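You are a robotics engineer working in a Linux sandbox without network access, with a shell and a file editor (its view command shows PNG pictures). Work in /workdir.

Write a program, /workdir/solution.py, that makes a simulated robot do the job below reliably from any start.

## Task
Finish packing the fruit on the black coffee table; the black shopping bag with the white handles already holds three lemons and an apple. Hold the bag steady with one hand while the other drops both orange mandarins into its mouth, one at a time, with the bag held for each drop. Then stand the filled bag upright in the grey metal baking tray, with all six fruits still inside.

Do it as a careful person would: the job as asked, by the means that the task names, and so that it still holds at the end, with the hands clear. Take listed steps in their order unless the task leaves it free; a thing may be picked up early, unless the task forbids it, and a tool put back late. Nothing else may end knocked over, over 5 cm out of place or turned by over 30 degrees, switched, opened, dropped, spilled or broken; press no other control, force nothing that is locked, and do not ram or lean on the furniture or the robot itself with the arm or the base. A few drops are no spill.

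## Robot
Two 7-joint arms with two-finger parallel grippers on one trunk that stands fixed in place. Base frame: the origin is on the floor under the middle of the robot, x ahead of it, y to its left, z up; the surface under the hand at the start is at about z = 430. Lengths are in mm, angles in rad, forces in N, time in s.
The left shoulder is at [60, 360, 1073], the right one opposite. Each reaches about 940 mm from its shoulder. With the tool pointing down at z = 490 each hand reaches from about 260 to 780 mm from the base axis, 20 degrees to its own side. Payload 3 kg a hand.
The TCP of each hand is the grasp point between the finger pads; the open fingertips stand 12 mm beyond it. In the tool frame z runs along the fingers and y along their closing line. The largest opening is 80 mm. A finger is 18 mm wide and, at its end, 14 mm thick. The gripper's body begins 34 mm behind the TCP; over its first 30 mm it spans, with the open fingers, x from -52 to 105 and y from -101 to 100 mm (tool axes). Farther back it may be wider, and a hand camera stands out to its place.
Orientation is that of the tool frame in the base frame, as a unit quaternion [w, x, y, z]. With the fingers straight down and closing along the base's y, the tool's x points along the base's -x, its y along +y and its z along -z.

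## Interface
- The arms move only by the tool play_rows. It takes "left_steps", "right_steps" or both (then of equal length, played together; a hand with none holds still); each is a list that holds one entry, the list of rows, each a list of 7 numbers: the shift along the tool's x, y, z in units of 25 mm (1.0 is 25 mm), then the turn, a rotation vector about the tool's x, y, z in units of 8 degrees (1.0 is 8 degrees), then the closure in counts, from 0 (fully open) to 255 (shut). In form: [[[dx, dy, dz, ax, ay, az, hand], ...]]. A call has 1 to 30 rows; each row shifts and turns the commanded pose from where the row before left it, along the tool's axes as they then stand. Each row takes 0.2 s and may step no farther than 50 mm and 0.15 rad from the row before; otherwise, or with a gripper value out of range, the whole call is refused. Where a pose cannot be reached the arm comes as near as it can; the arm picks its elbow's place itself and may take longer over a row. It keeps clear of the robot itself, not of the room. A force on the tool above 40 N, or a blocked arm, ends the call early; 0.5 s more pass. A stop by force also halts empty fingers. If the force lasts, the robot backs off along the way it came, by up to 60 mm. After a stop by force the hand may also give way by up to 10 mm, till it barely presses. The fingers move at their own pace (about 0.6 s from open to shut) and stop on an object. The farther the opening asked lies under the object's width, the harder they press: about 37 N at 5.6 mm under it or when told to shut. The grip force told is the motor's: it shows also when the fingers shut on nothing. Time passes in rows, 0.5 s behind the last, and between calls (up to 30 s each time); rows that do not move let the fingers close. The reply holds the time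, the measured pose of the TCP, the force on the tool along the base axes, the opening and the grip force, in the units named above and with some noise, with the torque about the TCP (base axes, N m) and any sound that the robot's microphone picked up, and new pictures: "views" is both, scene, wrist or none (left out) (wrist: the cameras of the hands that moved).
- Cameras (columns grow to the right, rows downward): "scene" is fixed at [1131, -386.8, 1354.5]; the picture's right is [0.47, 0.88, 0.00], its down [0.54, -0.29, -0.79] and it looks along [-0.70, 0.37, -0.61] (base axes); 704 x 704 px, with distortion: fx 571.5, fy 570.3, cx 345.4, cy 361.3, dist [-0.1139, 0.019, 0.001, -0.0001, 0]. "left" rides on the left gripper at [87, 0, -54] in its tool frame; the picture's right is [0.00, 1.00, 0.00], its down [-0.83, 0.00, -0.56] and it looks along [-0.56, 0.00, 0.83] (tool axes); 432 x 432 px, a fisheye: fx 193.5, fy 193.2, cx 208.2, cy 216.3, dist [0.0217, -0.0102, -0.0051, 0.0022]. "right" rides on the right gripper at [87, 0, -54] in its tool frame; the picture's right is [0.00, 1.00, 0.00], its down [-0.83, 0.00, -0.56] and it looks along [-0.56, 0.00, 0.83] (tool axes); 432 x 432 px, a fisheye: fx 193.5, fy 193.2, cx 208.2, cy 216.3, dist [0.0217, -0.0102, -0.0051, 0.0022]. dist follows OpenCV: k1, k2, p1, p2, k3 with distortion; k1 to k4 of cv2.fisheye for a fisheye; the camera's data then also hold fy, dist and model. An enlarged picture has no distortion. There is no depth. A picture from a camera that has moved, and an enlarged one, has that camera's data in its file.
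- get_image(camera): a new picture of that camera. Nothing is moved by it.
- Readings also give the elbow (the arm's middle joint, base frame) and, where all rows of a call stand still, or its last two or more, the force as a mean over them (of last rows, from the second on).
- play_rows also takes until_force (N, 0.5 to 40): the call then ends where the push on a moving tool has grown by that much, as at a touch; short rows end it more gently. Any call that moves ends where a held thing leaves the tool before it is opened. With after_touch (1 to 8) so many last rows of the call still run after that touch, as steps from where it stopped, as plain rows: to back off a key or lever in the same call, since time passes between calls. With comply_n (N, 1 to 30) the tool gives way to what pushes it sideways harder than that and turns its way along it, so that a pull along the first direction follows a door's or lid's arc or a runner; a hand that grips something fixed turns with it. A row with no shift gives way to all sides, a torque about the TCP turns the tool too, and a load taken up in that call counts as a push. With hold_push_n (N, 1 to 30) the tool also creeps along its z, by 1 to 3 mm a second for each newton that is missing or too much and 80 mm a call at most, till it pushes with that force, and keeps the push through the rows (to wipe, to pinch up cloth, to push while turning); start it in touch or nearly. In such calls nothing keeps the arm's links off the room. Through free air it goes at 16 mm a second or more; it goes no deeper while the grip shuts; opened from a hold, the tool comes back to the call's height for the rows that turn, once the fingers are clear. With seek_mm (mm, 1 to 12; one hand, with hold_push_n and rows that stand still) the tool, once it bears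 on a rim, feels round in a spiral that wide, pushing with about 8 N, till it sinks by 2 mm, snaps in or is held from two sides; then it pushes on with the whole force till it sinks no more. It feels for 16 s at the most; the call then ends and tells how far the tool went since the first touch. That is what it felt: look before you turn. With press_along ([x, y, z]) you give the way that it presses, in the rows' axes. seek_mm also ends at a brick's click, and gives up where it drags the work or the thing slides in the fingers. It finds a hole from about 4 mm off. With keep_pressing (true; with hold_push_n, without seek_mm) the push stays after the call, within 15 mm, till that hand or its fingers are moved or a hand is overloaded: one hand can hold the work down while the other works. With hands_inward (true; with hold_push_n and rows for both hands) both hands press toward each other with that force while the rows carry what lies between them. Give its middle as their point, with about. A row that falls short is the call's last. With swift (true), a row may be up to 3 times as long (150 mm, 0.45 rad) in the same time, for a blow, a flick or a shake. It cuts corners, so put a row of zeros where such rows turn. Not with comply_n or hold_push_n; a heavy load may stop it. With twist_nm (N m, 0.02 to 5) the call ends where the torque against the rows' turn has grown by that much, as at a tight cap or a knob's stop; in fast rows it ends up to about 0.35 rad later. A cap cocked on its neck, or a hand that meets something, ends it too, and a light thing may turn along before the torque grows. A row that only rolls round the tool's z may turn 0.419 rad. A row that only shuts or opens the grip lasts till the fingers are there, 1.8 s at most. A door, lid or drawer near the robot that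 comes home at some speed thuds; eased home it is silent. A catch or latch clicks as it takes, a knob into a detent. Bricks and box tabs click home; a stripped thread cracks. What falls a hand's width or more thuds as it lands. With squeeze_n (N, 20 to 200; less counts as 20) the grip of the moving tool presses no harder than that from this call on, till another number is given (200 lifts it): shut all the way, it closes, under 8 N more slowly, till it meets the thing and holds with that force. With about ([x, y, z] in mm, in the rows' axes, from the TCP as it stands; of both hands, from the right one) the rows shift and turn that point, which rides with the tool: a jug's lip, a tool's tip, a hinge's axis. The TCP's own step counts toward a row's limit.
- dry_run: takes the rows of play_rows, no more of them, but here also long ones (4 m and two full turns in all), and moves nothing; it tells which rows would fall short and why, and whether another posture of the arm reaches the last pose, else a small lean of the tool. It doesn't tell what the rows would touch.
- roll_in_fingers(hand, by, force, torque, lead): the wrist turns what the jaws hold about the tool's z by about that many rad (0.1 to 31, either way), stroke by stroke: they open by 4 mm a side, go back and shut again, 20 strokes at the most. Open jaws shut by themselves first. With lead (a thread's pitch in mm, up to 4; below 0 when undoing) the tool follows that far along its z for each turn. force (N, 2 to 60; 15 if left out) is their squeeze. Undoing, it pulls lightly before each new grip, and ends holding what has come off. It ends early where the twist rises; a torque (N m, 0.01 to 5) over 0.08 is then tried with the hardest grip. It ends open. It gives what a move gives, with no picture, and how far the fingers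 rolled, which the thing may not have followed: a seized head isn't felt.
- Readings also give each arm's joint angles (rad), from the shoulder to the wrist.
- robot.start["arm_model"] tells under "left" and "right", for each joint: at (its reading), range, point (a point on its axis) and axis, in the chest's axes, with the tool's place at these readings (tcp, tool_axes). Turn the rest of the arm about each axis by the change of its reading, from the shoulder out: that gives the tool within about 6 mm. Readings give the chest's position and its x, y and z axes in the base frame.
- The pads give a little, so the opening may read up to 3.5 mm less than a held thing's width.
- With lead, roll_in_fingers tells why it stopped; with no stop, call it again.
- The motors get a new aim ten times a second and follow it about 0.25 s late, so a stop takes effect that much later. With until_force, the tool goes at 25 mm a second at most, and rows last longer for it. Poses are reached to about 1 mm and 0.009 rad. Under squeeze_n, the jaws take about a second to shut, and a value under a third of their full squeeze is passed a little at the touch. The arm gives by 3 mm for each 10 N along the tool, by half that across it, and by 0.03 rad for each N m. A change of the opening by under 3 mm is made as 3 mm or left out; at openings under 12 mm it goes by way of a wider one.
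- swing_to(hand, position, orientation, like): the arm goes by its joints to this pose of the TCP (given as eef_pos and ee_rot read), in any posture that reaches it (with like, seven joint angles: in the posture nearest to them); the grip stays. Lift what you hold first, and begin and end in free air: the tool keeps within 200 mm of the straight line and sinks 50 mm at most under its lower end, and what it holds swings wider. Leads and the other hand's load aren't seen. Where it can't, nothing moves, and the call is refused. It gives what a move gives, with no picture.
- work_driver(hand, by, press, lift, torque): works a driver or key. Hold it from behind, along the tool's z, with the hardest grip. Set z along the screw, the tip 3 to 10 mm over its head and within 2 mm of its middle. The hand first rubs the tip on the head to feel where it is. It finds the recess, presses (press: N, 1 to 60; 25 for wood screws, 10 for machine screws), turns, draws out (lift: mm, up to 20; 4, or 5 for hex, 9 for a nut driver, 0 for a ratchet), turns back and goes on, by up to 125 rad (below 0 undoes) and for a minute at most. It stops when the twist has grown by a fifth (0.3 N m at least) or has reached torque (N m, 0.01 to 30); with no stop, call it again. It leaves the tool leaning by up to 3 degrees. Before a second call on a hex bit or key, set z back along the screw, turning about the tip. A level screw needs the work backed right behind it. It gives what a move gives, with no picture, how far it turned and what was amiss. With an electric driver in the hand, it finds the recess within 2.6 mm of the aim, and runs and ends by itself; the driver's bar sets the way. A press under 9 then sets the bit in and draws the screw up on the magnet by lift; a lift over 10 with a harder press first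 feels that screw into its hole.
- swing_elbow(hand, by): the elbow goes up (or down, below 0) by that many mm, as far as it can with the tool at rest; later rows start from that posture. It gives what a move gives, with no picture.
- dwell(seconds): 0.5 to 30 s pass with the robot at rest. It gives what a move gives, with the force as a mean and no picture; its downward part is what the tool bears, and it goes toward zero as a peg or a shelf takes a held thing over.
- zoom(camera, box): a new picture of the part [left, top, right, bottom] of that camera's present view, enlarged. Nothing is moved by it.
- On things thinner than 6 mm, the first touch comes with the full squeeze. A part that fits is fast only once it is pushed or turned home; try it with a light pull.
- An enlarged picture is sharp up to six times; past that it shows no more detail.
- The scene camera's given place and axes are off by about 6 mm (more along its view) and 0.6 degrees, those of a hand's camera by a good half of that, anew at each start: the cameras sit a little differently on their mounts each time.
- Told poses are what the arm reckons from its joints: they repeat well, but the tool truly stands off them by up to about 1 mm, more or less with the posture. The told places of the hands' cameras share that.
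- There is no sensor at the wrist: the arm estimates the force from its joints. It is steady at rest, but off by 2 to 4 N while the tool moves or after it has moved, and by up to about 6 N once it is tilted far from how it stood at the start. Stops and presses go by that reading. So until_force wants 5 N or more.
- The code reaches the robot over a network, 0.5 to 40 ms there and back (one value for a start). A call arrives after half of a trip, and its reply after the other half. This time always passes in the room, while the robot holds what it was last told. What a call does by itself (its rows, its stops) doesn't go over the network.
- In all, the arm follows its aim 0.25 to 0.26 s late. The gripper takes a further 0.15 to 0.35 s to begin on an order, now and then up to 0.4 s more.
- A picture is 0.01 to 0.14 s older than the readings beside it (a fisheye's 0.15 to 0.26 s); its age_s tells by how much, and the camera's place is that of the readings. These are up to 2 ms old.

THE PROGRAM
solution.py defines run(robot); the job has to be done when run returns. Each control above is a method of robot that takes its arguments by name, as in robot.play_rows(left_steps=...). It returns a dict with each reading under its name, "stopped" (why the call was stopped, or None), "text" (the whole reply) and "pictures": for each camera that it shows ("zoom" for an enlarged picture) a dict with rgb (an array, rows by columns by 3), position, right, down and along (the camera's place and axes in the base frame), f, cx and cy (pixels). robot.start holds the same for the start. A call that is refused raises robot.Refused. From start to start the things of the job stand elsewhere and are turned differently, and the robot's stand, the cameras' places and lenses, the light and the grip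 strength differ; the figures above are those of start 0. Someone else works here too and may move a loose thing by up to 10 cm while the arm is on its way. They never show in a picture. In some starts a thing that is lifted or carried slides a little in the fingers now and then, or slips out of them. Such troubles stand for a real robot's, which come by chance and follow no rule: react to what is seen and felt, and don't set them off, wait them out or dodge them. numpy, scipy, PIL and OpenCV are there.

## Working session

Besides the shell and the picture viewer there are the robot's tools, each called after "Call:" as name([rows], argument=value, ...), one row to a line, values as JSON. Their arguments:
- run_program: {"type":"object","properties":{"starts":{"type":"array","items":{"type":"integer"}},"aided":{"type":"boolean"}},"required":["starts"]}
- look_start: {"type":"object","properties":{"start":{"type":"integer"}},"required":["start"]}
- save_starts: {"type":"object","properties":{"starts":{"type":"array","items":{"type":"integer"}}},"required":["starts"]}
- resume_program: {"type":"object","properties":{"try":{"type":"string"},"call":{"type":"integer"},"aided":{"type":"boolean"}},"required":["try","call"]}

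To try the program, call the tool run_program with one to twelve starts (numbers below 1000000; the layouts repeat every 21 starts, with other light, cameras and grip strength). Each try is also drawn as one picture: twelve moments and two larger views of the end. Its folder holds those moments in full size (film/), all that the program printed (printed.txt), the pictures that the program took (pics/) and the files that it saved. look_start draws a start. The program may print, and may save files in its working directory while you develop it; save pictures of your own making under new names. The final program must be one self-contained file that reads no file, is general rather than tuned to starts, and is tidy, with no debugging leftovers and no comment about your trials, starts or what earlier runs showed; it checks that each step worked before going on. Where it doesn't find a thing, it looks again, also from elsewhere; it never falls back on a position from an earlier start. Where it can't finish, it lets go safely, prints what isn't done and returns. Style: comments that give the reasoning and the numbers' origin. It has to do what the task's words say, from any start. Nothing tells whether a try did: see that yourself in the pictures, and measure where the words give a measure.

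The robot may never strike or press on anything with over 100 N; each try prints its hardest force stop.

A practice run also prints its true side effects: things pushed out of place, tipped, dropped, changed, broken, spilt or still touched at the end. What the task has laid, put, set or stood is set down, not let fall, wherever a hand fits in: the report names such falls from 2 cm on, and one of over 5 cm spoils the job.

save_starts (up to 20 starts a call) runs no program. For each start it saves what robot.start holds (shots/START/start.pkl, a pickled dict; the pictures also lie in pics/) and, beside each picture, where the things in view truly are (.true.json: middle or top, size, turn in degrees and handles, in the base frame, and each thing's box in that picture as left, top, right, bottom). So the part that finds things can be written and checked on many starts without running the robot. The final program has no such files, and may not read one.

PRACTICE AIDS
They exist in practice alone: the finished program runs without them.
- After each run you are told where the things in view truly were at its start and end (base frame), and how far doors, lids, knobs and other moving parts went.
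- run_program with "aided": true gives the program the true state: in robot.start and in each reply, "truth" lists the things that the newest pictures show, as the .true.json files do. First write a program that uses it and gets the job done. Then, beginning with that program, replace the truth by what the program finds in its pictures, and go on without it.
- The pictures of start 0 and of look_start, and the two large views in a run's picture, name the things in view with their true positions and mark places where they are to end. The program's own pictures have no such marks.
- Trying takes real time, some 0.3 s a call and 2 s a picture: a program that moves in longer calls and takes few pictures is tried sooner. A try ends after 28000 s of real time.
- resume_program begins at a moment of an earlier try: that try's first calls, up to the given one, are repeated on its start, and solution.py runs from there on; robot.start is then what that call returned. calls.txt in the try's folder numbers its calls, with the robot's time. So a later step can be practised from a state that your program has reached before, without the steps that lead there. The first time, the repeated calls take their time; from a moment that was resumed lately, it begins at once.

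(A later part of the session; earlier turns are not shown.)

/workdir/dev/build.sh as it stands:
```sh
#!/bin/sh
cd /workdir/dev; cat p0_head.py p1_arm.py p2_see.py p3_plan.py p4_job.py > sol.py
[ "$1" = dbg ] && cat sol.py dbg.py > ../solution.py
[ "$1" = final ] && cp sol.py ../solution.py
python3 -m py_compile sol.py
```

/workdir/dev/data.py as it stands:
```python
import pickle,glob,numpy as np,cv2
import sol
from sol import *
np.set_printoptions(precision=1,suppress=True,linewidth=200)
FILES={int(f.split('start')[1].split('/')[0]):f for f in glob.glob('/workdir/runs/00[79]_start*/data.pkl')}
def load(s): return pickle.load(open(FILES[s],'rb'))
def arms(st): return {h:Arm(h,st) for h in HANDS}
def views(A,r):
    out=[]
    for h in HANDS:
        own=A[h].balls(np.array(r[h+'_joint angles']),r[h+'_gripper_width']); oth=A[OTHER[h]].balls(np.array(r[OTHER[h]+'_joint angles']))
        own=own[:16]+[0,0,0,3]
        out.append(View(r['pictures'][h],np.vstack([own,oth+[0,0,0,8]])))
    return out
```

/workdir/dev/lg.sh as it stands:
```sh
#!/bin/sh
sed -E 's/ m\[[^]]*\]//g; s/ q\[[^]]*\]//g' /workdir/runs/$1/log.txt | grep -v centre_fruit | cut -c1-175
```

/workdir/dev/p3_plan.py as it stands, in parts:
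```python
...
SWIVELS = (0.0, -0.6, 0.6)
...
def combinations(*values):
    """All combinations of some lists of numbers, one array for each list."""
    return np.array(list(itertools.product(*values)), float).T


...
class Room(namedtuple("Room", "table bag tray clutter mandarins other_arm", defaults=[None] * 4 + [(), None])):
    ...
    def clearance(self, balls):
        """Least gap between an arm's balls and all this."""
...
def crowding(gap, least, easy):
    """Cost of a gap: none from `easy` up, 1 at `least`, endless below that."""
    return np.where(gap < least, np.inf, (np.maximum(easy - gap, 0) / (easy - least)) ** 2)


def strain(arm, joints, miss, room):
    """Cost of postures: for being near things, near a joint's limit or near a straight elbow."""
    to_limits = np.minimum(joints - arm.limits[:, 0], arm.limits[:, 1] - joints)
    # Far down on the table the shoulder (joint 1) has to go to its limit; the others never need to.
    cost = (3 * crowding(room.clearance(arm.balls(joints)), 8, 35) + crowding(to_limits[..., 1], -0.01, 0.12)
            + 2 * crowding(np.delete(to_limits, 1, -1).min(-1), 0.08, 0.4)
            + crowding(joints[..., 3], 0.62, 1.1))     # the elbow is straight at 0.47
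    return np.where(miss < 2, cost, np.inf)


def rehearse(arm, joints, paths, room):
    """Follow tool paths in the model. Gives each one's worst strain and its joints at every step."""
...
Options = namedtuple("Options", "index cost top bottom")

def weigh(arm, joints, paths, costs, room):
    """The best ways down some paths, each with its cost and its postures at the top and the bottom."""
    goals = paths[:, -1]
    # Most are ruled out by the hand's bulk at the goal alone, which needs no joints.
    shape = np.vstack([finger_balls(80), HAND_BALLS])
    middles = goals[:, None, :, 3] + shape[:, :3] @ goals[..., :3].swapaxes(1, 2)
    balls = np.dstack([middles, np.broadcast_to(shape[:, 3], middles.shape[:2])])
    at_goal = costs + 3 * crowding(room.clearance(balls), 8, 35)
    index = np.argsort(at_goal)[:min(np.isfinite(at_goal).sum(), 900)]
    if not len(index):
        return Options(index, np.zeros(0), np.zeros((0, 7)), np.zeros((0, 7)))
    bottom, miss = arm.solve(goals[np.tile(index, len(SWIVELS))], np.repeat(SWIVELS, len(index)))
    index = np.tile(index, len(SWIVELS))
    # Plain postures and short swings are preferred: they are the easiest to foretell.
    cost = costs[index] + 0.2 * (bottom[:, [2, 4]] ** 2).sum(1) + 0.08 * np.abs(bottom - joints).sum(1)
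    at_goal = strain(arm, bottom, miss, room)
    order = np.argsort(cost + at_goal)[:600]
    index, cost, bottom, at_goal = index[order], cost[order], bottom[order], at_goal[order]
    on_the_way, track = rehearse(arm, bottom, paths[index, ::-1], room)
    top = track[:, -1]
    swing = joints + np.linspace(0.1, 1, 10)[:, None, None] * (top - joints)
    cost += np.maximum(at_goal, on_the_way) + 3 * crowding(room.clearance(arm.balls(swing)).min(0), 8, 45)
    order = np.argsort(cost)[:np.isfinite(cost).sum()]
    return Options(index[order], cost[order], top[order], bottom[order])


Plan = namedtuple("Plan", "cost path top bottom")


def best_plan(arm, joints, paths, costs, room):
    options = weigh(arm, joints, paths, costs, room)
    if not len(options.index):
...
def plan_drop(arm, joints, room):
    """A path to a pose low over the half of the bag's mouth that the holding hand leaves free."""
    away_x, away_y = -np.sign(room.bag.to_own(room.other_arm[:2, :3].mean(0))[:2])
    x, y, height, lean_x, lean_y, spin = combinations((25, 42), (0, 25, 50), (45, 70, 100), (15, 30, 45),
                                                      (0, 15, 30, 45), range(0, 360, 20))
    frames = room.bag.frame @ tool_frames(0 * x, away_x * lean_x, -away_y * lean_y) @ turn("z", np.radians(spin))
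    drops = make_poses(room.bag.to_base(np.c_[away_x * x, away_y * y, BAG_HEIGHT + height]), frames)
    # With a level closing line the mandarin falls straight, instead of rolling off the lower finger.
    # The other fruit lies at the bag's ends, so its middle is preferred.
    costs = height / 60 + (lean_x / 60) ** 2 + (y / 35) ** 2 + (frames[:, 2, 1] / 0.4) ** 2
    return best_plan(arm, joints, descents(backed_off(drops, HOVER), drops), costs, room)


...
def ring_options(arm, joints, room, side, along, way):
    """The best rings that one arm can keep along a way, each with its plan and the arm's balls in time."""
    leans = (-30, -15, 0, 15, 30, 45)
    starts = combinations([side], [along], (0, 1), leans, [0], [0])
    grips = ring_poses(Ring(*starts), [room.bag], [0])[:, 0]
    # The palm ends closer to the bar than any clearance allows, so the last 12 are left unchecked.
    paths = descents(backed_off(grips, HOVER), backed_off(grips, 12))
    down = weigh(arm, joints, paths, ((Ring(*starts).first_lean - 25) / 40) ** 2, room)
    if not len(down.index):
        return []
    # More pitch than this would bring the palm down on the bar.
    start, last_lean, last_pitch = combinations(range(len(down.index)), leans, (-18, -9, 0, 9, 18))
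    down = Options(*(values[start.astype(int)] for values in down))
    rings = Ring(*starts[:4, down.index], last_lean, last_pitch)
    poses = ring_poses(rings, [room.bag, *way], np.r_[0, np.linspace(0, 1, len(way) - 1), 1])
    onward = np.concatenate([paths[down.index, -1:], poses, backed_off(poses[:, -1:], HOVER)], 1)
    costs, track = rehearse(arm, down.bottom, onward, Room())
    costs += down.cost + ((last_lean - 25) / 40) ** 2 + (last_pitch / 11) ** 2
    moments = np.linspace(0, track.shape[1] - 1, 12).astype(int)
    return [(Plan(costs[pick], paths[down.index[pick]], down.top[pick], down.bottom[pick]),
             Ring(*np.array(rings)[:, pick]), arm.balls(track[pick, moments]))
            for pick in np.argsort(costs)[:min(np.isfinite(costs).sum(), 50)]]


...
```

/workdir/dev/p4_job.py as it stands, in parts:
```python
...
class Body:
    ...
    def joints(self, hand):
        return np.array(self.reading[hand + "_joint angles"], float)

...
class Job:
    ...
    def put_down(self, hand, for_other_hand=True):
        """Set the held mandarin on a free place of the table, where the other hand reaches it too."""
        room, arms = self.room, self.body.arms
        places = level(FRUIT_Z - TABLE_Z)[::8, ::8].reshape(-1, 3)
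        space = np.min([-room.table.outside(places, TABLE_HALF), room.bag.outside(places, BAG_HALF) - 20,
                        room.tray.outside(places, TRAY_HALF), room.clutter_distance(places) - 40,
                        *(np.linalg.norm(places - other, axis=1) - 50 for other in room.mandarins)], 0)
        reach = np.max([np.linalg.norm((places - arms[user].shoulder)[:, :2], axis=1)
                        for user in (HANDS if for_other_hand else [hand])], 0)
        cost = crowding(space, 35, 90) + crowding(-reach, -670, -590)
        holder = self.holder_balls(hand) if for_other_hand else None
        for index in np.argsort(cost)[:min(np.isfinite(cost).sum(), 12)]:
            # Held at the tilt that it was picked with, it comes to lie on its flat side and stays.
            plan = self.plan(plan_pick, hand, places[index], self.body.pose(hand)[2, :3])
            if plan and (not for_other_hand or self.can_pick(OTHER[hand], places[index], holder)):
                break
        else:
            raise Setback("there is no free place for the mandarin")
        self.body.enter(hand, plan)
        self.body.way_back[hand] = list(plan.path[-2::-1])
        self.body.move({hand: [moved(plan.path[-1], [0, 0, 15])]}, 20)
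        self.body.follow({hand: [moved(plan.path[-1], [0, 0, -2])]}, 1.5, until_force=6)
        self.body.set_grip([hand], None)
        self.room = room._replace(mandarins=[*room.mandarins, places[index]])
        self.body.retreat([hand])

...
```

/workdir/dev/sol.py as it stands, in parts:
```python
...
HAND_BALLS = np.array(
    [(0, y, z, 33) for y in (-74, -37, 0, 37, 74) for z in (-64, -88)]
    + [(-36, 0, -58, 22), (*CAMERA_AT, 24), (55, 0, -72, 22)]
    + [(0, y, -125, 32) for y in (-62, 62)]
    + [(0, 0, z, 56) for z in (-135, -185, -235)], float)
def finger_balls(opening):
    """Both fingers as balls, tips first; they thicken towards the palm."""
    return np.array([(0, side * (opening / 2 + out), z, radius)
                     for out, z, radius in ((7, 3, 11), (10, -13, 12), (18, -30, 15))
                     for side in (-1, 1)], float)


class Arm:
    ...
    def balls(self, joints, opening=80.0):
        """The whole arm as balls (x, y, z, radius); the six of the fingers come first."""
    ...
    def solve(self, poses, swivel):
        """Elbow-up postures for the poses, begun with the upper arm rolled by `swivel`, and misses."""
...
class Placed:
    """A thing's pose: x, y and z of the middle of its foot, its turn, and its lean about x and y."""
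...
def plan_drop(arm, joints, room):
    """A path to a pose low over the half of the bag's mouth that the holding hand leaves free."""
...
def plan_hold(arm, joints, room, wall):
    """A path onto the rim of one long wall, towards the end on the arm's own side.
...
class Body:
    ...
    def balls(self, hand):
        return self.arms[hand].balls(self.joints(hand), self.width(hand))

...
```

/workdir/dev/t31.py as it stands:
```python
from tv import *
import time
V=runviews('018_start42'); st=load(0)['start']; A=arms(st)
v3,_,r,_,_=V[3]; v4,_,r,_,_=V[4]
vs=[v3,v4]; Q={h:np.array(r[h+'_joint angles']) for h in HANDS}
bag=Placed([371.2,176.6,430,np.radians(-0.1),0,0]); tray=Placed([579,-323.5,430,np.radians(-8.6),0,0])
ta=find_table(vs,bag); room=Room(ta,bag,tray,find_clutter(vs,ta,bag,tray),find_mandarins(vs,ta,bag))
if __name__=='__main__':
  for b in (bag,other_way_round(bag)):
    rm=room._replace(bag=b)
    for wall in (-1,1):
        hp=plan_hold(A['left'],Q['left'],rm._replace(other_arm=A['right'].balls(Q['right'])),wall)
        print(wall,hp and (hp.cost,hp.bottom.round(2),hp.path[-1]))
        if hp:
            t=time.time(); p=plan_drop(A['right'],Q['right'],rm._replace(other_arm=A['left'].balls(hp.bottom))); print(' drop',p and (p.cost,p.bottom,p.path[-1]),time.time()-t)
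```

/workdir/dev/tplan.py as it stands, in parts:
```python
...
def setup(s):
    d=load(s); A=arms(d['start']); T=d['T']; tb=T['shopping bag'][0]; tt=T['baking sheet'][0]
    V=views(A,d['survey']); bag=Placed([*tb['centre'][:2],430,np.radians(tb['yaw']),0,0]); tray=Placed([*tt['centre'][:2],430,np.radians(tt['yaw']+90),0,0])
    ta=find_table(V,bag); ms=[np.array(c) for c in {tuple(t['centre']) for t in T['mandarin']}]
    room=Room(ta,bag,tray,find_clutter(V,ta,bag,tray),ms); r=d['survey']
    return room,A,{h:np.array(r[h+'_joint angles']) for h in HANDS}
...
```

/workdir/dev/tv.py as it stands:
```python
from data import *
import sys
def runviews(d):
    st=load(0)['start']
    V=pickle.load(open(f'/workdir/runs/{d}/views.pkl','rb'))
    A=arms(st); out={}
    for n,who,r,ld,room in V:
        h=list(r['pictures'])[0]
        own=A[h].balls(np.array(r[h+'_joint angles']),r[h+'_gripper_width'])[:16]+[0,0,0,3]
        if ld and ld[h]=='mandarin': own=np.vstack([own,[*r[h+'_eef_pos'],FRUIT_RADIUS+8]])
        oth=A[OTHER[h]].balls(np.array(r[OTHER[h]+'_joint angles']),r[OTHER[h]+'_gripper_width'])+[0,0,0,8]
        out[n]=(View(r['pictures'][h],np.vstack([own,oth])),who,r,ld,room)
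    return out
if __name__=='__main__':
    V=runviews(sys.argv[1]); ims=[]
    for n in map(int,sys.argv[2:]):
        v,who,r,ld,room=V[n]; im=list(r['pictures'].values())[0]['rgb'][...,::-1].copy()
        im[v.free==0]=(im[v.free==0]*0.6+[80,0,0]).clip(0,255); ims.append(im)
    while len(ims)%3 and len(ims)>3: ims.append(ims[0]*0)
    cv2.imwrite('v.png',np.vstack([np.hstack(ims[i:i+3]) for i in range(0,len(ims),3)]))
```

```bash
cd /workdir/dev && cat > tplan5.py <<'E'
from tplan import *
room0,A,Q=setup(0); ho='left'; dr='right'
room0=room0._replace(clutter=np.full_like(room0.clutter,400),mandarins=[])
yaw=float(sys.argv[1])
for x in (300,340,400,480,560,640,720):
    o='%3d'%x; t=time.time()
    for y in (30,100,180,260,340,420):
        room=room0._replace(bag=Placed([x,y,430,np.radians(yaw),0,0]))
        best=(np.inf,); nh=0
        for wall in (-1,1):
            hp=plan_hold(A[ho],Q[ho],room._replace(other_arm=A[dr].balls(Q[dr])),wall)
            if hp is None: continue
            nh+=1
            p=plan_drop(A[dr],Q[dr],room._replace(other_arm=A[ho].balls(hp.bottom)))
            if p and hp.cost+p.cost<best[0]: best=(hp.cost+p.cost,hp,p)
        o+=' |   NONE %d  '%nh if len(best)==1 else ' | h%4.1f d%4.1f'%(best[1].cost,best[2].cost)
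    print(o,'%.0fs'%(time.time()-t),flush=True)
E
(python3 tplan5.py 0 > o1.txt & python3 tplan5.py 20 > o2.txt; wait); cat o1.txt; echo; cat o2.txt; (python3 tplan5.py -20 > o1.txt & python3 tplan5.py 60 > o2.txt; wait); echo; cat o1.txt; echo; cat o2.txt
```

```text
300 |   NONE 1   |   NONE 1   | h 5.1 d 8.7 | h 5.2 d 4.0 | h 5.0 d 2.6 | h 4.7 d 4.0 7s
340 | h 4.8 d11.5 | h 4.8 d12.6 | h 4.9 d 6.4 | h 4.8 d 3.9 | h 4.7 d 3.2 | h 4.7 d 3.6 8s
400 | h 7.5 d 1.8 | h 4.7 d 6.3 | h 4.7 d 4.5 | h 4.7 d 3.3 | h 4.7 d 2.9 | h 4.6 d 2.7 15s
480 | h 5.5 d 1.7 | h 5.4 d 1.7 | h 5.2 d 1.6 | h 4.6 d 2.3 | h 4.6 d 2.5 | h 4.6 d 2.6 18s
560 | h 4.3 d 1.6 | h 4.2 d 1.6 | h 4.4 d 1.9 | h 4.2 d 2.0 | h 4.6 d 2.3 | h 4.6 d 3.1 18s
640 | h 4.2 d 1.6 | h 4.2 d 1.9 | h 4.2 d 2.1 | h 4.6 d 2.9 | h 4.6 d 2.9 | h 4.6 d 5.6 16s
720 | h 4.2 d 2.2 | h 4.1 d 3.5 | h 4.7 d 3.1 | h 4.6 d 3.2 | h 4.7 d 5.2 |   NONE 2   16s

300 |   NONE 1   |   NONE 1   |   NONE 1   |   NONE 1   | h 5.6 d 2.2 | h 5.0 d 2.1 4s
340 |   NONE 1   | h 7.3 d 7.2 | h 7.0 d 9.1 | h 6.2 d 5.0 | h 5.0 d 2.1 | h 4.8 d 2.6 6s
400 | h 7.4 d 1.8 | h 4.8 d 4.8 | h 4.8 d 3.9 | h 4.9 d 2.0 | h 4.7 d 2.2 | h 4.7 d 2.0 14s
480 | h 5.7 d 1.6 | h 7.3 d 1.8 | h 4.7 d 2.4 | h 4.7 d 2.9 | h 4.7 d 2.3 | h 4.7 d 2.0 17s
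560 | h 5.6 d 1.6 | h 5.3 d 1.6 | h 4.7 d 2.6 | h 4.6 d 2.9 | h 4.6 d 2.9 | h 4.6 d 3.1 15s
640 | h 5.6 d 1.9 | h 4.7 d 2.9 | h 4.6 d 3.1 | h 4.6 d 3.0 | h 4.6 d 3.1 | h 4.6 d 5.8 16s
720 | h 5.9 d 2.9 | h 5.0 d 3.0 | h 4.7 d 3.4 | h 4.7 d 3.0 | h 4.6 d 5.2 |   NONE 2   17s

300 |   NONE 1   |   NONE 1   | h 4.7 d14.2 | h 4.8 d 6.6 | h 4.7 d 6.3 | h 4.6 d 7.8 7s
340 |   NONE 1   | h 4.7 d14.2 |   NONE 1   | h 4.7 d 5.9 | h 4.6 d 6.4 | h 4.6 d 6.7 8s
400 | h 4.7 d 1.7 | h 5.4 d 1.9 | h 4.6 d 8.1 | h 4.6 d 5.9 | h 5.2 d 2.1 | h 4.5 d 3.2 16s
480 | h 4.2 d 1.6 | h 4.3 d 1.6 | h 4.4 d 1.9 | h 4.3 d 2.0 | h 4.2 d 2.3 | h 4.1 d 3.4 20s
560 | h 4.2 d 1.6 | h 4.2 d 1.6 | h 4.2 d 1.6 | h 4.1 d 2.0 | h 4.1 d 2.9 | h 4.5 d 3.6 20s
640 | h 4.1 d 1.6 | h 4.1 d 1.6 | h 4.1 d 2.0 | h 4.1 d 2.4 | h 4.6 d 3.2 |   NONE 2   19s
720 | h 4.1 d 1.9 | h 4.1 d 2.0 | h 4.1 d 2.9 | h 5.5 d 5.4 | h 5.7 d 7.5 |   NONE 2   13s

300 | h 9.2 d 3.4 | h11.9 d 3.6 | h14.9 d 5.1 | h16.4 d 3.8 | h16.4 d 4.1 | h14.6 d 5.8 9s
340 | h 7.0 d 2.3 | h 8.4 d 2.6 | h11.8 d 3.4 | h14.3 d 4.0 | h14.3 d 4.6 | h 8.1 d 4.3 13s
400 | h 5.5 d 1.7 | h 6.2 d 2.1 | h 8.5 d 2.5 | h13.8 d 5.2 | h13.9 d 6.2 | h 6.0 d 3.2 16s
480 | h 4.4 d 1.6 | h 5.5 d 1.8 | h 9.9 d 2.1 | h13.8 d 5.0 | h 7.0 d 4.1 | h 4.9 d 3.0 19s
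560 | h 4.3 d 1.7 | h 4.8 d 1.6 | h 8.2 d 2.0 | h13.4 d 2.5 | h 5.2 d 3.1 | h 4.8 d 3.4 19s
640 | h 4.8 d 1.6 | h 4.8 d 1.6 | h 6.5 d 1.9 | h11.0 d 2.6 | h13.8 d 5.5 |   NONE 2   18s
720 | h 4.8 d 1.6 | h 5.0 d 1.6 | h 6.1 d 1.8 | h10.4 d 2.8 |   NONE 2   |   NONE 2   16s
```

```bash
cd /workdir/dev && python3 - <<'E'
s=open('p3_plan.py').read()
s=s.replace("""combinations((25, 42), (0, 25, 50), (45, 70, 100), (15, 30, 45),
                                                      (0, 15, 30, 45), range(0, 360, 20))""","""combinations((25, 42), (0, 25, 50), (45, 70, 100, 125),
                                                      range(15, 61, 15), range(0, 61, 15), range(0, 360, 15))""")
open('p3_plan.py','w').write(s)
E
./build.sh; sed -i 's/for x in (300,340,400,480,560,640,720)/for x in eval(sys.argv[2])/' tplan5.py
(python3 tplan5.py 0 300,340,370,440,700 > o1.txt & python3 tplan5.py -20 300,340,370,440,700 > o2.txt; wait); cat o1.txt; echo; cat o2.txt; python3 t31.py | grep drop
```

```text
300 |   NONE 1   |   NONE 1   |   NONE 1   | h 5.2 d 4.0 | h 5.0 d 2.6 | h 4.7 d 3.6 12s
340 |   NONE 1   |   NONE 1   | h 4.9 d 6.3 | h 4.8 d 3.9 | h 4.7 d 3.2 | h 4.7 d 3.6 13s
370 |   NONE 1   | h 4.7 d 5.9 | h 4.7 d 5.6 | h 4.7 d 3.5 | h 4.7 d 3.1 | h 4.7 d 2.9 12s
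440 | h 6.0 d 1.4 | h 7.1 d 1.7 | h 4.7 d 3.9 | h 4.7 d 2.7 | h 4.6 d 2.6 | h 4.6 d 2.3 25s
700 | h 4.2 d 1.9 | h 4.1 d 2.3 | h 4.6 d 3.1 | h 4.6 d 3.1 | h 4.6 d 3.8 |   NONE 2   25s

300 |   NONE 1   |   NONE 1   |   NONE 1   | h 4.8 d 6.6 | h 4.7 d 5.2 | h 4.6 d 6.7 12s
340 |   NONE 1   |   NONE 1   |   NONE 1   | h 4.7 d 5.9 | h 4.6 d 5.0 | h 4.6 d 6.4 13s
370 | h 7.1 d 1.8 | h14.6 d 2.5 | h 4.6 d 7.2 | h 4.6 d 5.6 | h 4.6 d 4.7 | h 4.9 d 3.0 19s
440 | h 4.4 d 1.9 | h 4.6 d 1.9 | h 4.9 d 1.9 | h 4.8 d 2.0 | h 4.5 d 2.2 | h 4.2 d 3.8 27s
700 | h 4.1 d 1.5 | h 4.1 d 1.8 | h 4.1 d 2.1 | h 4.1 d 3.5 | h 4.7 d 4.8 |   NONE 2   21s
 drop (np.float64(6.600060718343293), array([ 1. ,  0.6,  0.1,  2.4,  0.1, -0.4, -0. ]), array([[ -0.5,  -0.8,   0.3, 329.2],
 drop (np.float64(5.62054842546972), array([ 1.1,  0.7, -0. ,  2.2, -0. , -0.4,  0.1]), array([[ -0.5,  -0.8,   0.3, 347.2],
 drop (np.float64(2.8875340577379944), array([ 0.4,  0.9,  0.6,  1.5, -0. ,  1.2, -2.2]), array([[  0.9,  -0. ,  -0.5, 431.2],
```

```bash
cd /workdir/dev && python3 - <<'E'
s=open('p3_plan.py').read()
a=s.index("def weigh("); b=s.index("Plan = namedtuple")
s=s[:a]+'''def weigh(arm, joints, paths, costs, room):
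    """The best ways down some paths, each with its cost and its postures at the top and the bottom."""
    goals = paths[:, -1]
    # Most are ruled out by the hand's bulk at the goal alone, which needs no joints.
    shape = np.vstack([finger_balls(80), HAND_BALLS])
    middles = goals[:, None, :, 3] + shape[:, :3] @ goals[..., :3].swapaxes(1, 2)
    balls = np.dstack([middles, np.broadcast_to(shape[:, 3], middles.shape[:2])])
    index = cheapest(costs + 3 * crowding(room.clearance(balls), 8, 35))[:1200]
    if not len(index):
        return Options(index, np.zeros(0), np.zeros((0, 7)), np.zeros((0, 7)))
    bottom, miss = arm.solve(goals[np.tile(index, len(SWIVELS))], np.repeat(SWIVELS, len(index)))
    index = np.tile(index, len(SWIVELS))
    # Plain postures and short swings are preferred: they are the easiest to foretell.
    plain = costs[index] + 0.2 * (bottom[:, [2, 4]] ** 2).sum(1) + 0.08 * np.abs(bottom - joints).sum(1)
    at_goal = strain(arm, bottom, miss, room)
    order = cheapest(plain + at_goal)
    cost, top = np.full(len(index), np.inf), bottom.copy()
    # The way there can only add to the cost, so the rehearsing ends once no better one can come.
    for first in range(0, len(order), 100):
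        batch = order[first:first + 100]
        if cost.min() < plain[batch[0]] + at_goal[batch[0]] + 0.3:
            break
        on_the_way, track = rehearse(arm, bottom[batch], paths[index[batch], ::-1], room)
        top[batch] = track[:, -1]
        swing = joints + np.linspace(0.1, 1, 10)[:, None, None] * (top[batch] - joints)
        cost[batch] = (plain[batch] + np.maximum(at_goal[batch], on_the_way)
                       + 3 * crowding(room.clearance(arm.balls(swing)).min(0), 8, 45))
    return Options(*(values[cheapest(cost)] for values in (index, cost, top, bottom)))


'''+s[b:]
s=s.replace('''def strain(arm''','''def cheapest(costs):
    """Indices of the finite costs, the lowest first."""
    return np.argsort(costs)[:np.isfinite(costs).sum()]


def strain(arm''')
s=s.replace("for pick in np.argsort(costs)[:min(np.isfinite(costs).sum(), 50)]]","for pick in cheapest(costs)[:50]]")
open('p3_plan.py','w').write(s)
s=open('p4_job.py').read()
s=s.replace("for index in np.argsort(cost)[:min(np.isfinite(cost).sum(), 12)]:","for index in cheapest(cost)[:12]:")
open('p4_job.py','w').write(s)
E
./build.sh; (python3 tplan5.py 0 300,340,370,440,700 > o1.txt & python3 tplan5.py -20 300,340,370,440,700 > o2.txt; wait); cat o1.txt; echo; cat o2.txt; python3 t31.py | grep drop
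```

```text
300 |   NONE 1   |   NONE 1   | h 5.1 d 9.5 | h 5.2 d 4.0 | h 5.0 d 2.6 | h 4.7 d 3.6 13s
340 | h 4.8 d11.6 | h 4.8 d 9.1 | h 4.9 d 6.3 | h 4.8 d 3.9 | h 4.7 d 3.2 | h 4.7 d 3.6 13s
370 | h 4.7 d13.1 | h 4.7 d 5.9 | h 4.7 d 5.6 | h 4.7 d 3.5 | h 4.7 d 3.1 | h 4.7 d 2.9 9s
440 | h 6.0 d 1.4 | h 7.1 d 1.7 | h 4.7 d 3.9 | h 4.7 d 2.7 | h 4.6 d 2.6 | h 4.6 d 2.3 21s
700 | h 4.2 d 1.9 | h 4.1 d 2.3 | h 4.6 d 3.1 | h 4.6 d 3.1 | h 4.6 d 3.8 |   NONE 2   18s

300 |   NONE 1   |   NONE 1   | h 4.7 d13.6 | h 4.8 d 6.6 | h 4.7 d 5.2 | h 4.6 d 6.7 18s
340 |   NONE 1   | h 4.7 d13.9 |   NONE 1   | h 4.7 d 5.9 | h 4.6 d 5.0 | h 4.6 d 6.0 18s
370 | h 7.1 d 1.8 | h 4.6 d11.6 | h 4.6 d 7.2 | h 4.6 d 5.6 | h 4.6 d 4.7 | h 4.9 d 3.0 25s
440 | h 4.4 d 1.9 | h 4.6 d 1.9 | h 4.9 d 1.9 | h 4.8 d 2.0 | h 4.5 d 2.2 | h 4.2 d 3.8 25s
700 | h 4.1 d 1.5 | h 4.1 d 1.8 | h 4.1 d 2.1 | h 4.1 d 3.5 | h 4.7 d 4.8 |   NONE 2   14s
 drop (np.float64(6.600003659573579), array([ 1. ,  0.6,  0.1,  2.4,  0.1, -0.4, -0. ]), array([[ -0.5,  -0.8,   0.3, 329.2],
 drop (np.float64(5.620607928540406), array([ 1.1,  0.7, -0. ,  2.2, -0. , -0.4,  0.1]), array([[ -0.5,  -0.8,   0.3, 347.2],
 drop (np.float64(2.8875340577379944), array([ 0.4,  0.9,  0.6,  1.5, -0. ,  1.2, -2.2]), array([[  0.9,  -0. ,  -0.5, 431.2],
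```

```bash
cd /workdir/dev && ./lg.sh 018_start37 | grep -n -E "SETBACK|sight|find_bag|upright|find_tray|count_fruit|stands|plan_carry" | cut -c1-130 | sed -n 1,110p
```

```text
5:     find_bag ([481.7, 136.5, 433.4, -0.3, 0.6], 1.0, 24)
6:     upright [484.7, 135.1, 433.0, -0.4, 0.0]
7:     find_tray ([528.7, -310.0, 431.7, -0.3, 0.0], 0.97, 40)
23:     find_bag ([472.5, 112.4, 445.1, 2.7, 1.3], 0.91, 22)
28:     find_bag ([487.4, 133.8, 435.4, -0.9, 0.6], 1.0, 18)
31:     count_fruit 4
49:     count_fruit 5
67:     count_fruit 6
75:     find_bag ([485.1, 138.2, 434.2, -0.7, 0.6], 1.0, 24)
76:     upright [487.3, 134.6, 433.5, -0.7, 0.0]
77:     find_tray ([527.7, -309.4, 431.7, -0.2, 0.0], 1.0, 40)
84:     find_bag ([500.1, 134.2, 433.5, -0.7, 1.9], 1.0, 24)
85:     upright [489.9, 134.6, 433.3, -0.7, 0.0]
86:     count_fruit 6
87:     stands_in_tray (False, [489.9, 134.6, 430.0, -0.7, 0.0], [528.7, -310.0, 431.7, -0.3, 0.0])
92:     find_tray ([532.1, -308.6, 438.0, -0.6, 0.0], 1.0, 38)
94:     plan_carry (3.8, [532.1, -308.6, 434.0, -0.6, 0.0], [[1.0, 4.5, 0.0, 15.0, 30.0, 0.0], [-1.0, 4.5, 0.0, 15.0, 30.0, 0.0]])
101:     find_bag ([498.3, 132.7, 426.3, -1.0, 2.3], 1.0, 24)
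102:     upright [486.8, 133.7, 426.6, -1.0, 0.0]
107:     find_bag ([502.9, 158.0, 429.5, 3.0, 3.5], 0.81, 21)
109:73 t120 get_i view<sight<stand_in_tray<advance  left s[484, 130, 619, 0, 0] b[532, -310, 439, 90, 0] 
110:74 t120 get_i view<sight<stand_in_tray<advance  right s[484, 130, 619, 0, 0] b[532, -310, 439, 90, 0] 
111:     sight ([-0.8, 0.6, -3.6], [-0.0, -4.9, 0.2], [486.8, 133.7, 430.0, -1.0, 0.0])
113:76 t121 get_i view<sight<check_hanging<find_balance<stand_  left s[494, 132, 642, 0, 3] b[532, -310, 439, 90, 0] 
114:77 t121 get_i view<sight<check_hanging<find_balance<stand_  right s[493, 132, 641, 0, 3] b[532, -310, 439, 90, 0] 
115:     sight ([20.3, -2.1, -4.0], [0.4, -0.9, -3.7], [486.8, 133.7, 458.0, -1.0, 0.0])
117:79 t123 get_i view<sight<find_balance<stand_in_tray<advanc  left s[490, 136, 619, 2, 0] b[532, -310, 439, 90, 0] 
118:80 t123 get_i view<sight<find_balance<stand_in_tray<advanc  right s[490, 136, 619, 2, 0] b[532, -310, 439, 90, 0] 
119:     sight ([10.4, 6.8, -8.2], [0.5, -9.5, 0.9], [486.8, 133.7, 430.0, -1.0, 0.0])
121:82 t124 get_i view<sight<check_hanging<find_balance<stand_  left s[492, 135, 640, 1, 1] b[532, -310, 439, 90, 0] 
122:83 t124 get_i view<sight<check_hanging<find_balance<stand_  right s[492, 135, 640, 1, 1] b[532, -310, 439, 90, 0] 
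123:     sight ([20.7, 3.4, -6.4], [1.7, -0.6, -2.9], [497.9, 133.5, 458.0, -0.3, 0.0])
125:85 t127 get_i view<sight<find_balance<stand_in_tray<advanc  left s[496, 137, 619, 3, 0] b[532, -310, 439, 90, 0] 
126:86 t127 get_i view<sight<find_balance<stand_in_tray<advanc  right s[496, 137, 619, 3, 0] b[532, -310, 439, 90, 0] 
127:SETBACK the handles have left the hands
133:     find_bag ([515.2, 131.8, 421.6, 1.5, 3.4], 0.88, 24)
134:     upright [498.0, 140.9, 423.3, 1.9, 0.0]
140:     find_bag ([498.7, 144.7, 434.5, 2.7, 0.4], 0.96, 24)
141:     upright [499.0, 142.3, 434.1, 2.8, 0.0]
142:     find_tray ([529.8, -308.5, 431.8, -0.3, 0.0], 1.0, 40)
149:     find_bag ([502.8, 146.0, 433.6, 2.4, 0.7], 1.0, 24)
150:     upright [500.1, 143.8, 433.7, 2.5, 0.0]
151:     count_fruit 6
152:     stands_in_tray (np.False_, [500.1, 143.8, 430.0, 2.5, 0.0], [532.1, -308.6, 438.0, -0.6, 0.0])
157:     find_tray ([533.1, -308.3, 439.1, -0.6, 0.0], 1.0, 38)
159:     plan_carry (3.8, [533.1, -308.3, 434.0, -0.6, 0.0], [[1.0, -6.618990255486784, 0.0, 15.0, 30.0, 0.0], [-1.0, -6.618990255
166:     find_bag ([514.5, 141.7, 425.0, 2.1, 3.0], 1.0, 24)
167:     upright [498.4, 141.2, 425.6, 2.1, 0.0]
172:     find_bag ([527.4, 123.2, 423.2, -2.8, 2.2], 0.82, 22)
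173:SETBACK the bag is no longer where it was
179:     find_bag ([498.1, 144.5, 434.1, 2.5, 0.3], 1.0, 24)
180:     upright [499.1, 142.6, 433.6, 2.6, 0.0]
181:     find_tray ([531.5, -309.3, 431.6, -0.2, 0.0], 0.9, 40)
188:     find_bag ([506.5, 146.0, 434.7, 2.4, 1.1], 1.0, 24)
189:     upright [501.2, 143.2, 434.9, 2.4, 0.0]
190:     count_fruit 6
191:     stands_in_tray (np.False_, [501.2, 143.2, 430.0, 2.4, 0.0], [533.1, -308.3, 439.1, -0.6, 0.0])
200:     find_tray ([534.1, -307.0, 437.8, -0.4, 0.0], 0.97, 40)
202:     plan_carry (3.8, [534.1, -307.0, 434.0, -0.4, 0.0], [[1.0, -6.618990255486784, 0.0, 15.0, 30.0, 0.0], [-1.0, -6.618990255
209:     find_bag ([511.7, 147.2, 426.0, 2.4, 2.8], 1.0, 24)
210:     upright [497.6, 141.6, 426.0, 2.1, 0.0]
215:     find_bag ([518.3, 126.9, 428.2, -3.3, 1.6], 0.91, 22)
216:SETBACK the bag is no longer where it was
222:     find_bag ([495.8, 144.4, 434.0, 2.7, 0.7], 1.0, 24)
223:     upright [498.7, 141.9, 433.5, 2.7, 0.0]
224:     find_tray ([527.7, -310.0, 431.4, -0.2, 0.0], 1.0, 40)
231:     find_bag ([505.9, 147.1, 433.6, 2.3, 1.2], 1.0, 24)
232:     upright [500.2, 144.0, 433.5, 2.5, 0.0]
233:     count_fruit 6
234:     stands_in_tray (np.False_, [500.2, 144.0, 430.0, 2.5, 0.0], [534.1, -307.0, 437.8, -0.4, 0.0])
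243:     find_tray ([534.5, -308.3, 439.2, -0.5, 0.0], 1.0, 40)
245:     plan_carry (3.8, [534.5, -308.3, 434.0, -0.5, 0.0], [[1.0, -6.618990255486784, 0.0, 15.0, 30.0, 0.0], [-1.0, -6.618990255
252:     find_bag ([501.8, 155.7, 425.4, 2.8, 2.2], 1.0, 24)
253:     upright [498.0, 141.4, 426.4, 2.2, 0.0]
258:     find_bag ([526.4, 118.3, 429.1, -15.0, 6.4], 0.79, 19)
259:SETBACK the bag is no longer where it was
265:     find_bag ([499.1, 144.5, 434.1, 2.5, 0.4], 0.96, 24)
266:     upright [499.3, 142.1, 433.8, 2.6, 0.0]
267:     find_tray ([530.4, -309.6, 431.7, -0.0, 0.0], 0.95, 40)
274:     find_bag ([504.3, 145.1, 433.9, 2.4, 0.7], 1.0, 24)
275:     upright [501.2, 143.3, 433.8, 2.4, 0.0]
276:     count_fruit 6
277:     stands_in_tray (np.False_, [501.2, 143.3, 430.0, 2.4, 0.0], [534.5, -308.3, 439.2, -0.5, 0.0])
286:     find_tray ([533.7, -308.6, 438.6, -0.7, 0.0], 0.95, 40)
288:     plan_carry (3.8, [533.7, -308.6, 434.0, -0.7, 0.0], [[1.0, -6.618990255486784, 0.0, 15.0, 30.0, 0.0], [-1.0, -6.618990255
295:     find_bag ([511.2, 137.0, 425.0, 1.9, 2.5], 1.0, 24)
296:     upright [497.9, 141.2, 425.8, 2.3, 0.0]
301:     find_bag ([517.4, 151.3, 428.4, 4.5, 2.5], 0.78, 23)
303:205 t309 get_i view<sight<stand_in_tray<advance  left s[496, 137, 619, 3, 0] b[532, -310, 439, 90, 0] 
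304:206 t309 get_i view<sight<stand_in_tray<advance  right s[496, 137, 619, 3, 0] b[532, -310, 439, 90, 0] 
305:     sight ([13.4, -4.2, 1.8], [-0.3, -1.1, -3.6], [497.9, 141.2, 430.0, 2.3, 0.0])
307:208 t310 get_i view<sight<check_hanging<find_balance<stand_  left s[497, 139, 641, 3, 0] b[532, -310, 439, 90, 0] 
308:209 t310 get_i view<sight<check_hanging<find_balance<stand_  right s[497, 139, 641, 3, 0] b[532, -310, 439, 90, 0] 
309:     sight ([4.2, 1.1, -7.4], [-1.2, -2.1, -0.4], [497.9, 141.2, 458.0, 2.3, 0.0])
311:211 t312 get_i view<sight<find_balance<stand_in_tray<advanc  left s[497, 138, 619, 2, 0] b[532, -310, 439, 90, 0] 
312:212 t312 get_i view<sight<find_balance<stand_in_tray<advanc  right s[497, 138, 619, 2, 0] b[532, -310, 439, 90, 0] 
313:     sight ([15.9, -2.5, 0.2], [-0.3, 0.5, -3.1], [497.9, 141.2, 430.0, 2.3, 0.0])
315:214 t314 get_i view<sight<check_hanging<stand_in_tray<advan  left s[499, 140, 646, 2, 1] b[532, -310, 439, 90, 0] 
316:215 t314 get_i view<sight<check_hanging<stand_in_tray<advan  right s[499, 140, 646, 2, 1] b[532, -310, 439, 90, 0] 
317:     sight ([12.2, -1.2, -4.2], [-0.0, 1.3, -3.4], [500.4, 141.3, 463.0, 2.8, 0.0])
319:217 t319 get_i view<sight<check_hanging<stand_in_tray<advan  left s[516, -84, 647, 1, 1] b[532, -310, 439, 90, 0] 
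320:218 t319 get_i view<sight<check_hanging<stand_in_tray<advan  right s[516, -85, 647, 1, 1] b[532, -310, 439, 90, 0] 
321:     sight ([14.3, -1.4, -1.9], [-0.1, 3.6, -3.0], [517.0, -83.6, 463.0, 1.1, 0.0])
323:220 t325 get_i view<sight<check_hanging<stand_in_tray<advan  left s[530, -310, 647, -1, 1] b[532, -310, 439, 90, 0] 
324:221 t325 get_i view<sight<check_hanging<stand_in_tray<advan  right s[530, -310, 647, -1, 1] b[532, -310, 439, 90, 0] 
325:     sight ([6.8, 1.2, -2.5], [-1.3, 0.7, -2.6], [533.7, -308.6, 463.0, -0.7, 0.0])
326:     find_tray ([563.6, -354.6, 430.0, -88.3, 0.0], 0.71, 17)
329:SETBACK the tray is no longer where it was
335:     find_bag ([519.7, 132.5, 423.0, 1.4, 3.9], 0.96, 24)
336:     upright [501.5, 147.7, 424.4, 2.1, 0.0]
```

```bash
cd /workdir/dev && python3 tv.py 018_start37 73 76 85 74 77 86
```

```text
(no output)
```

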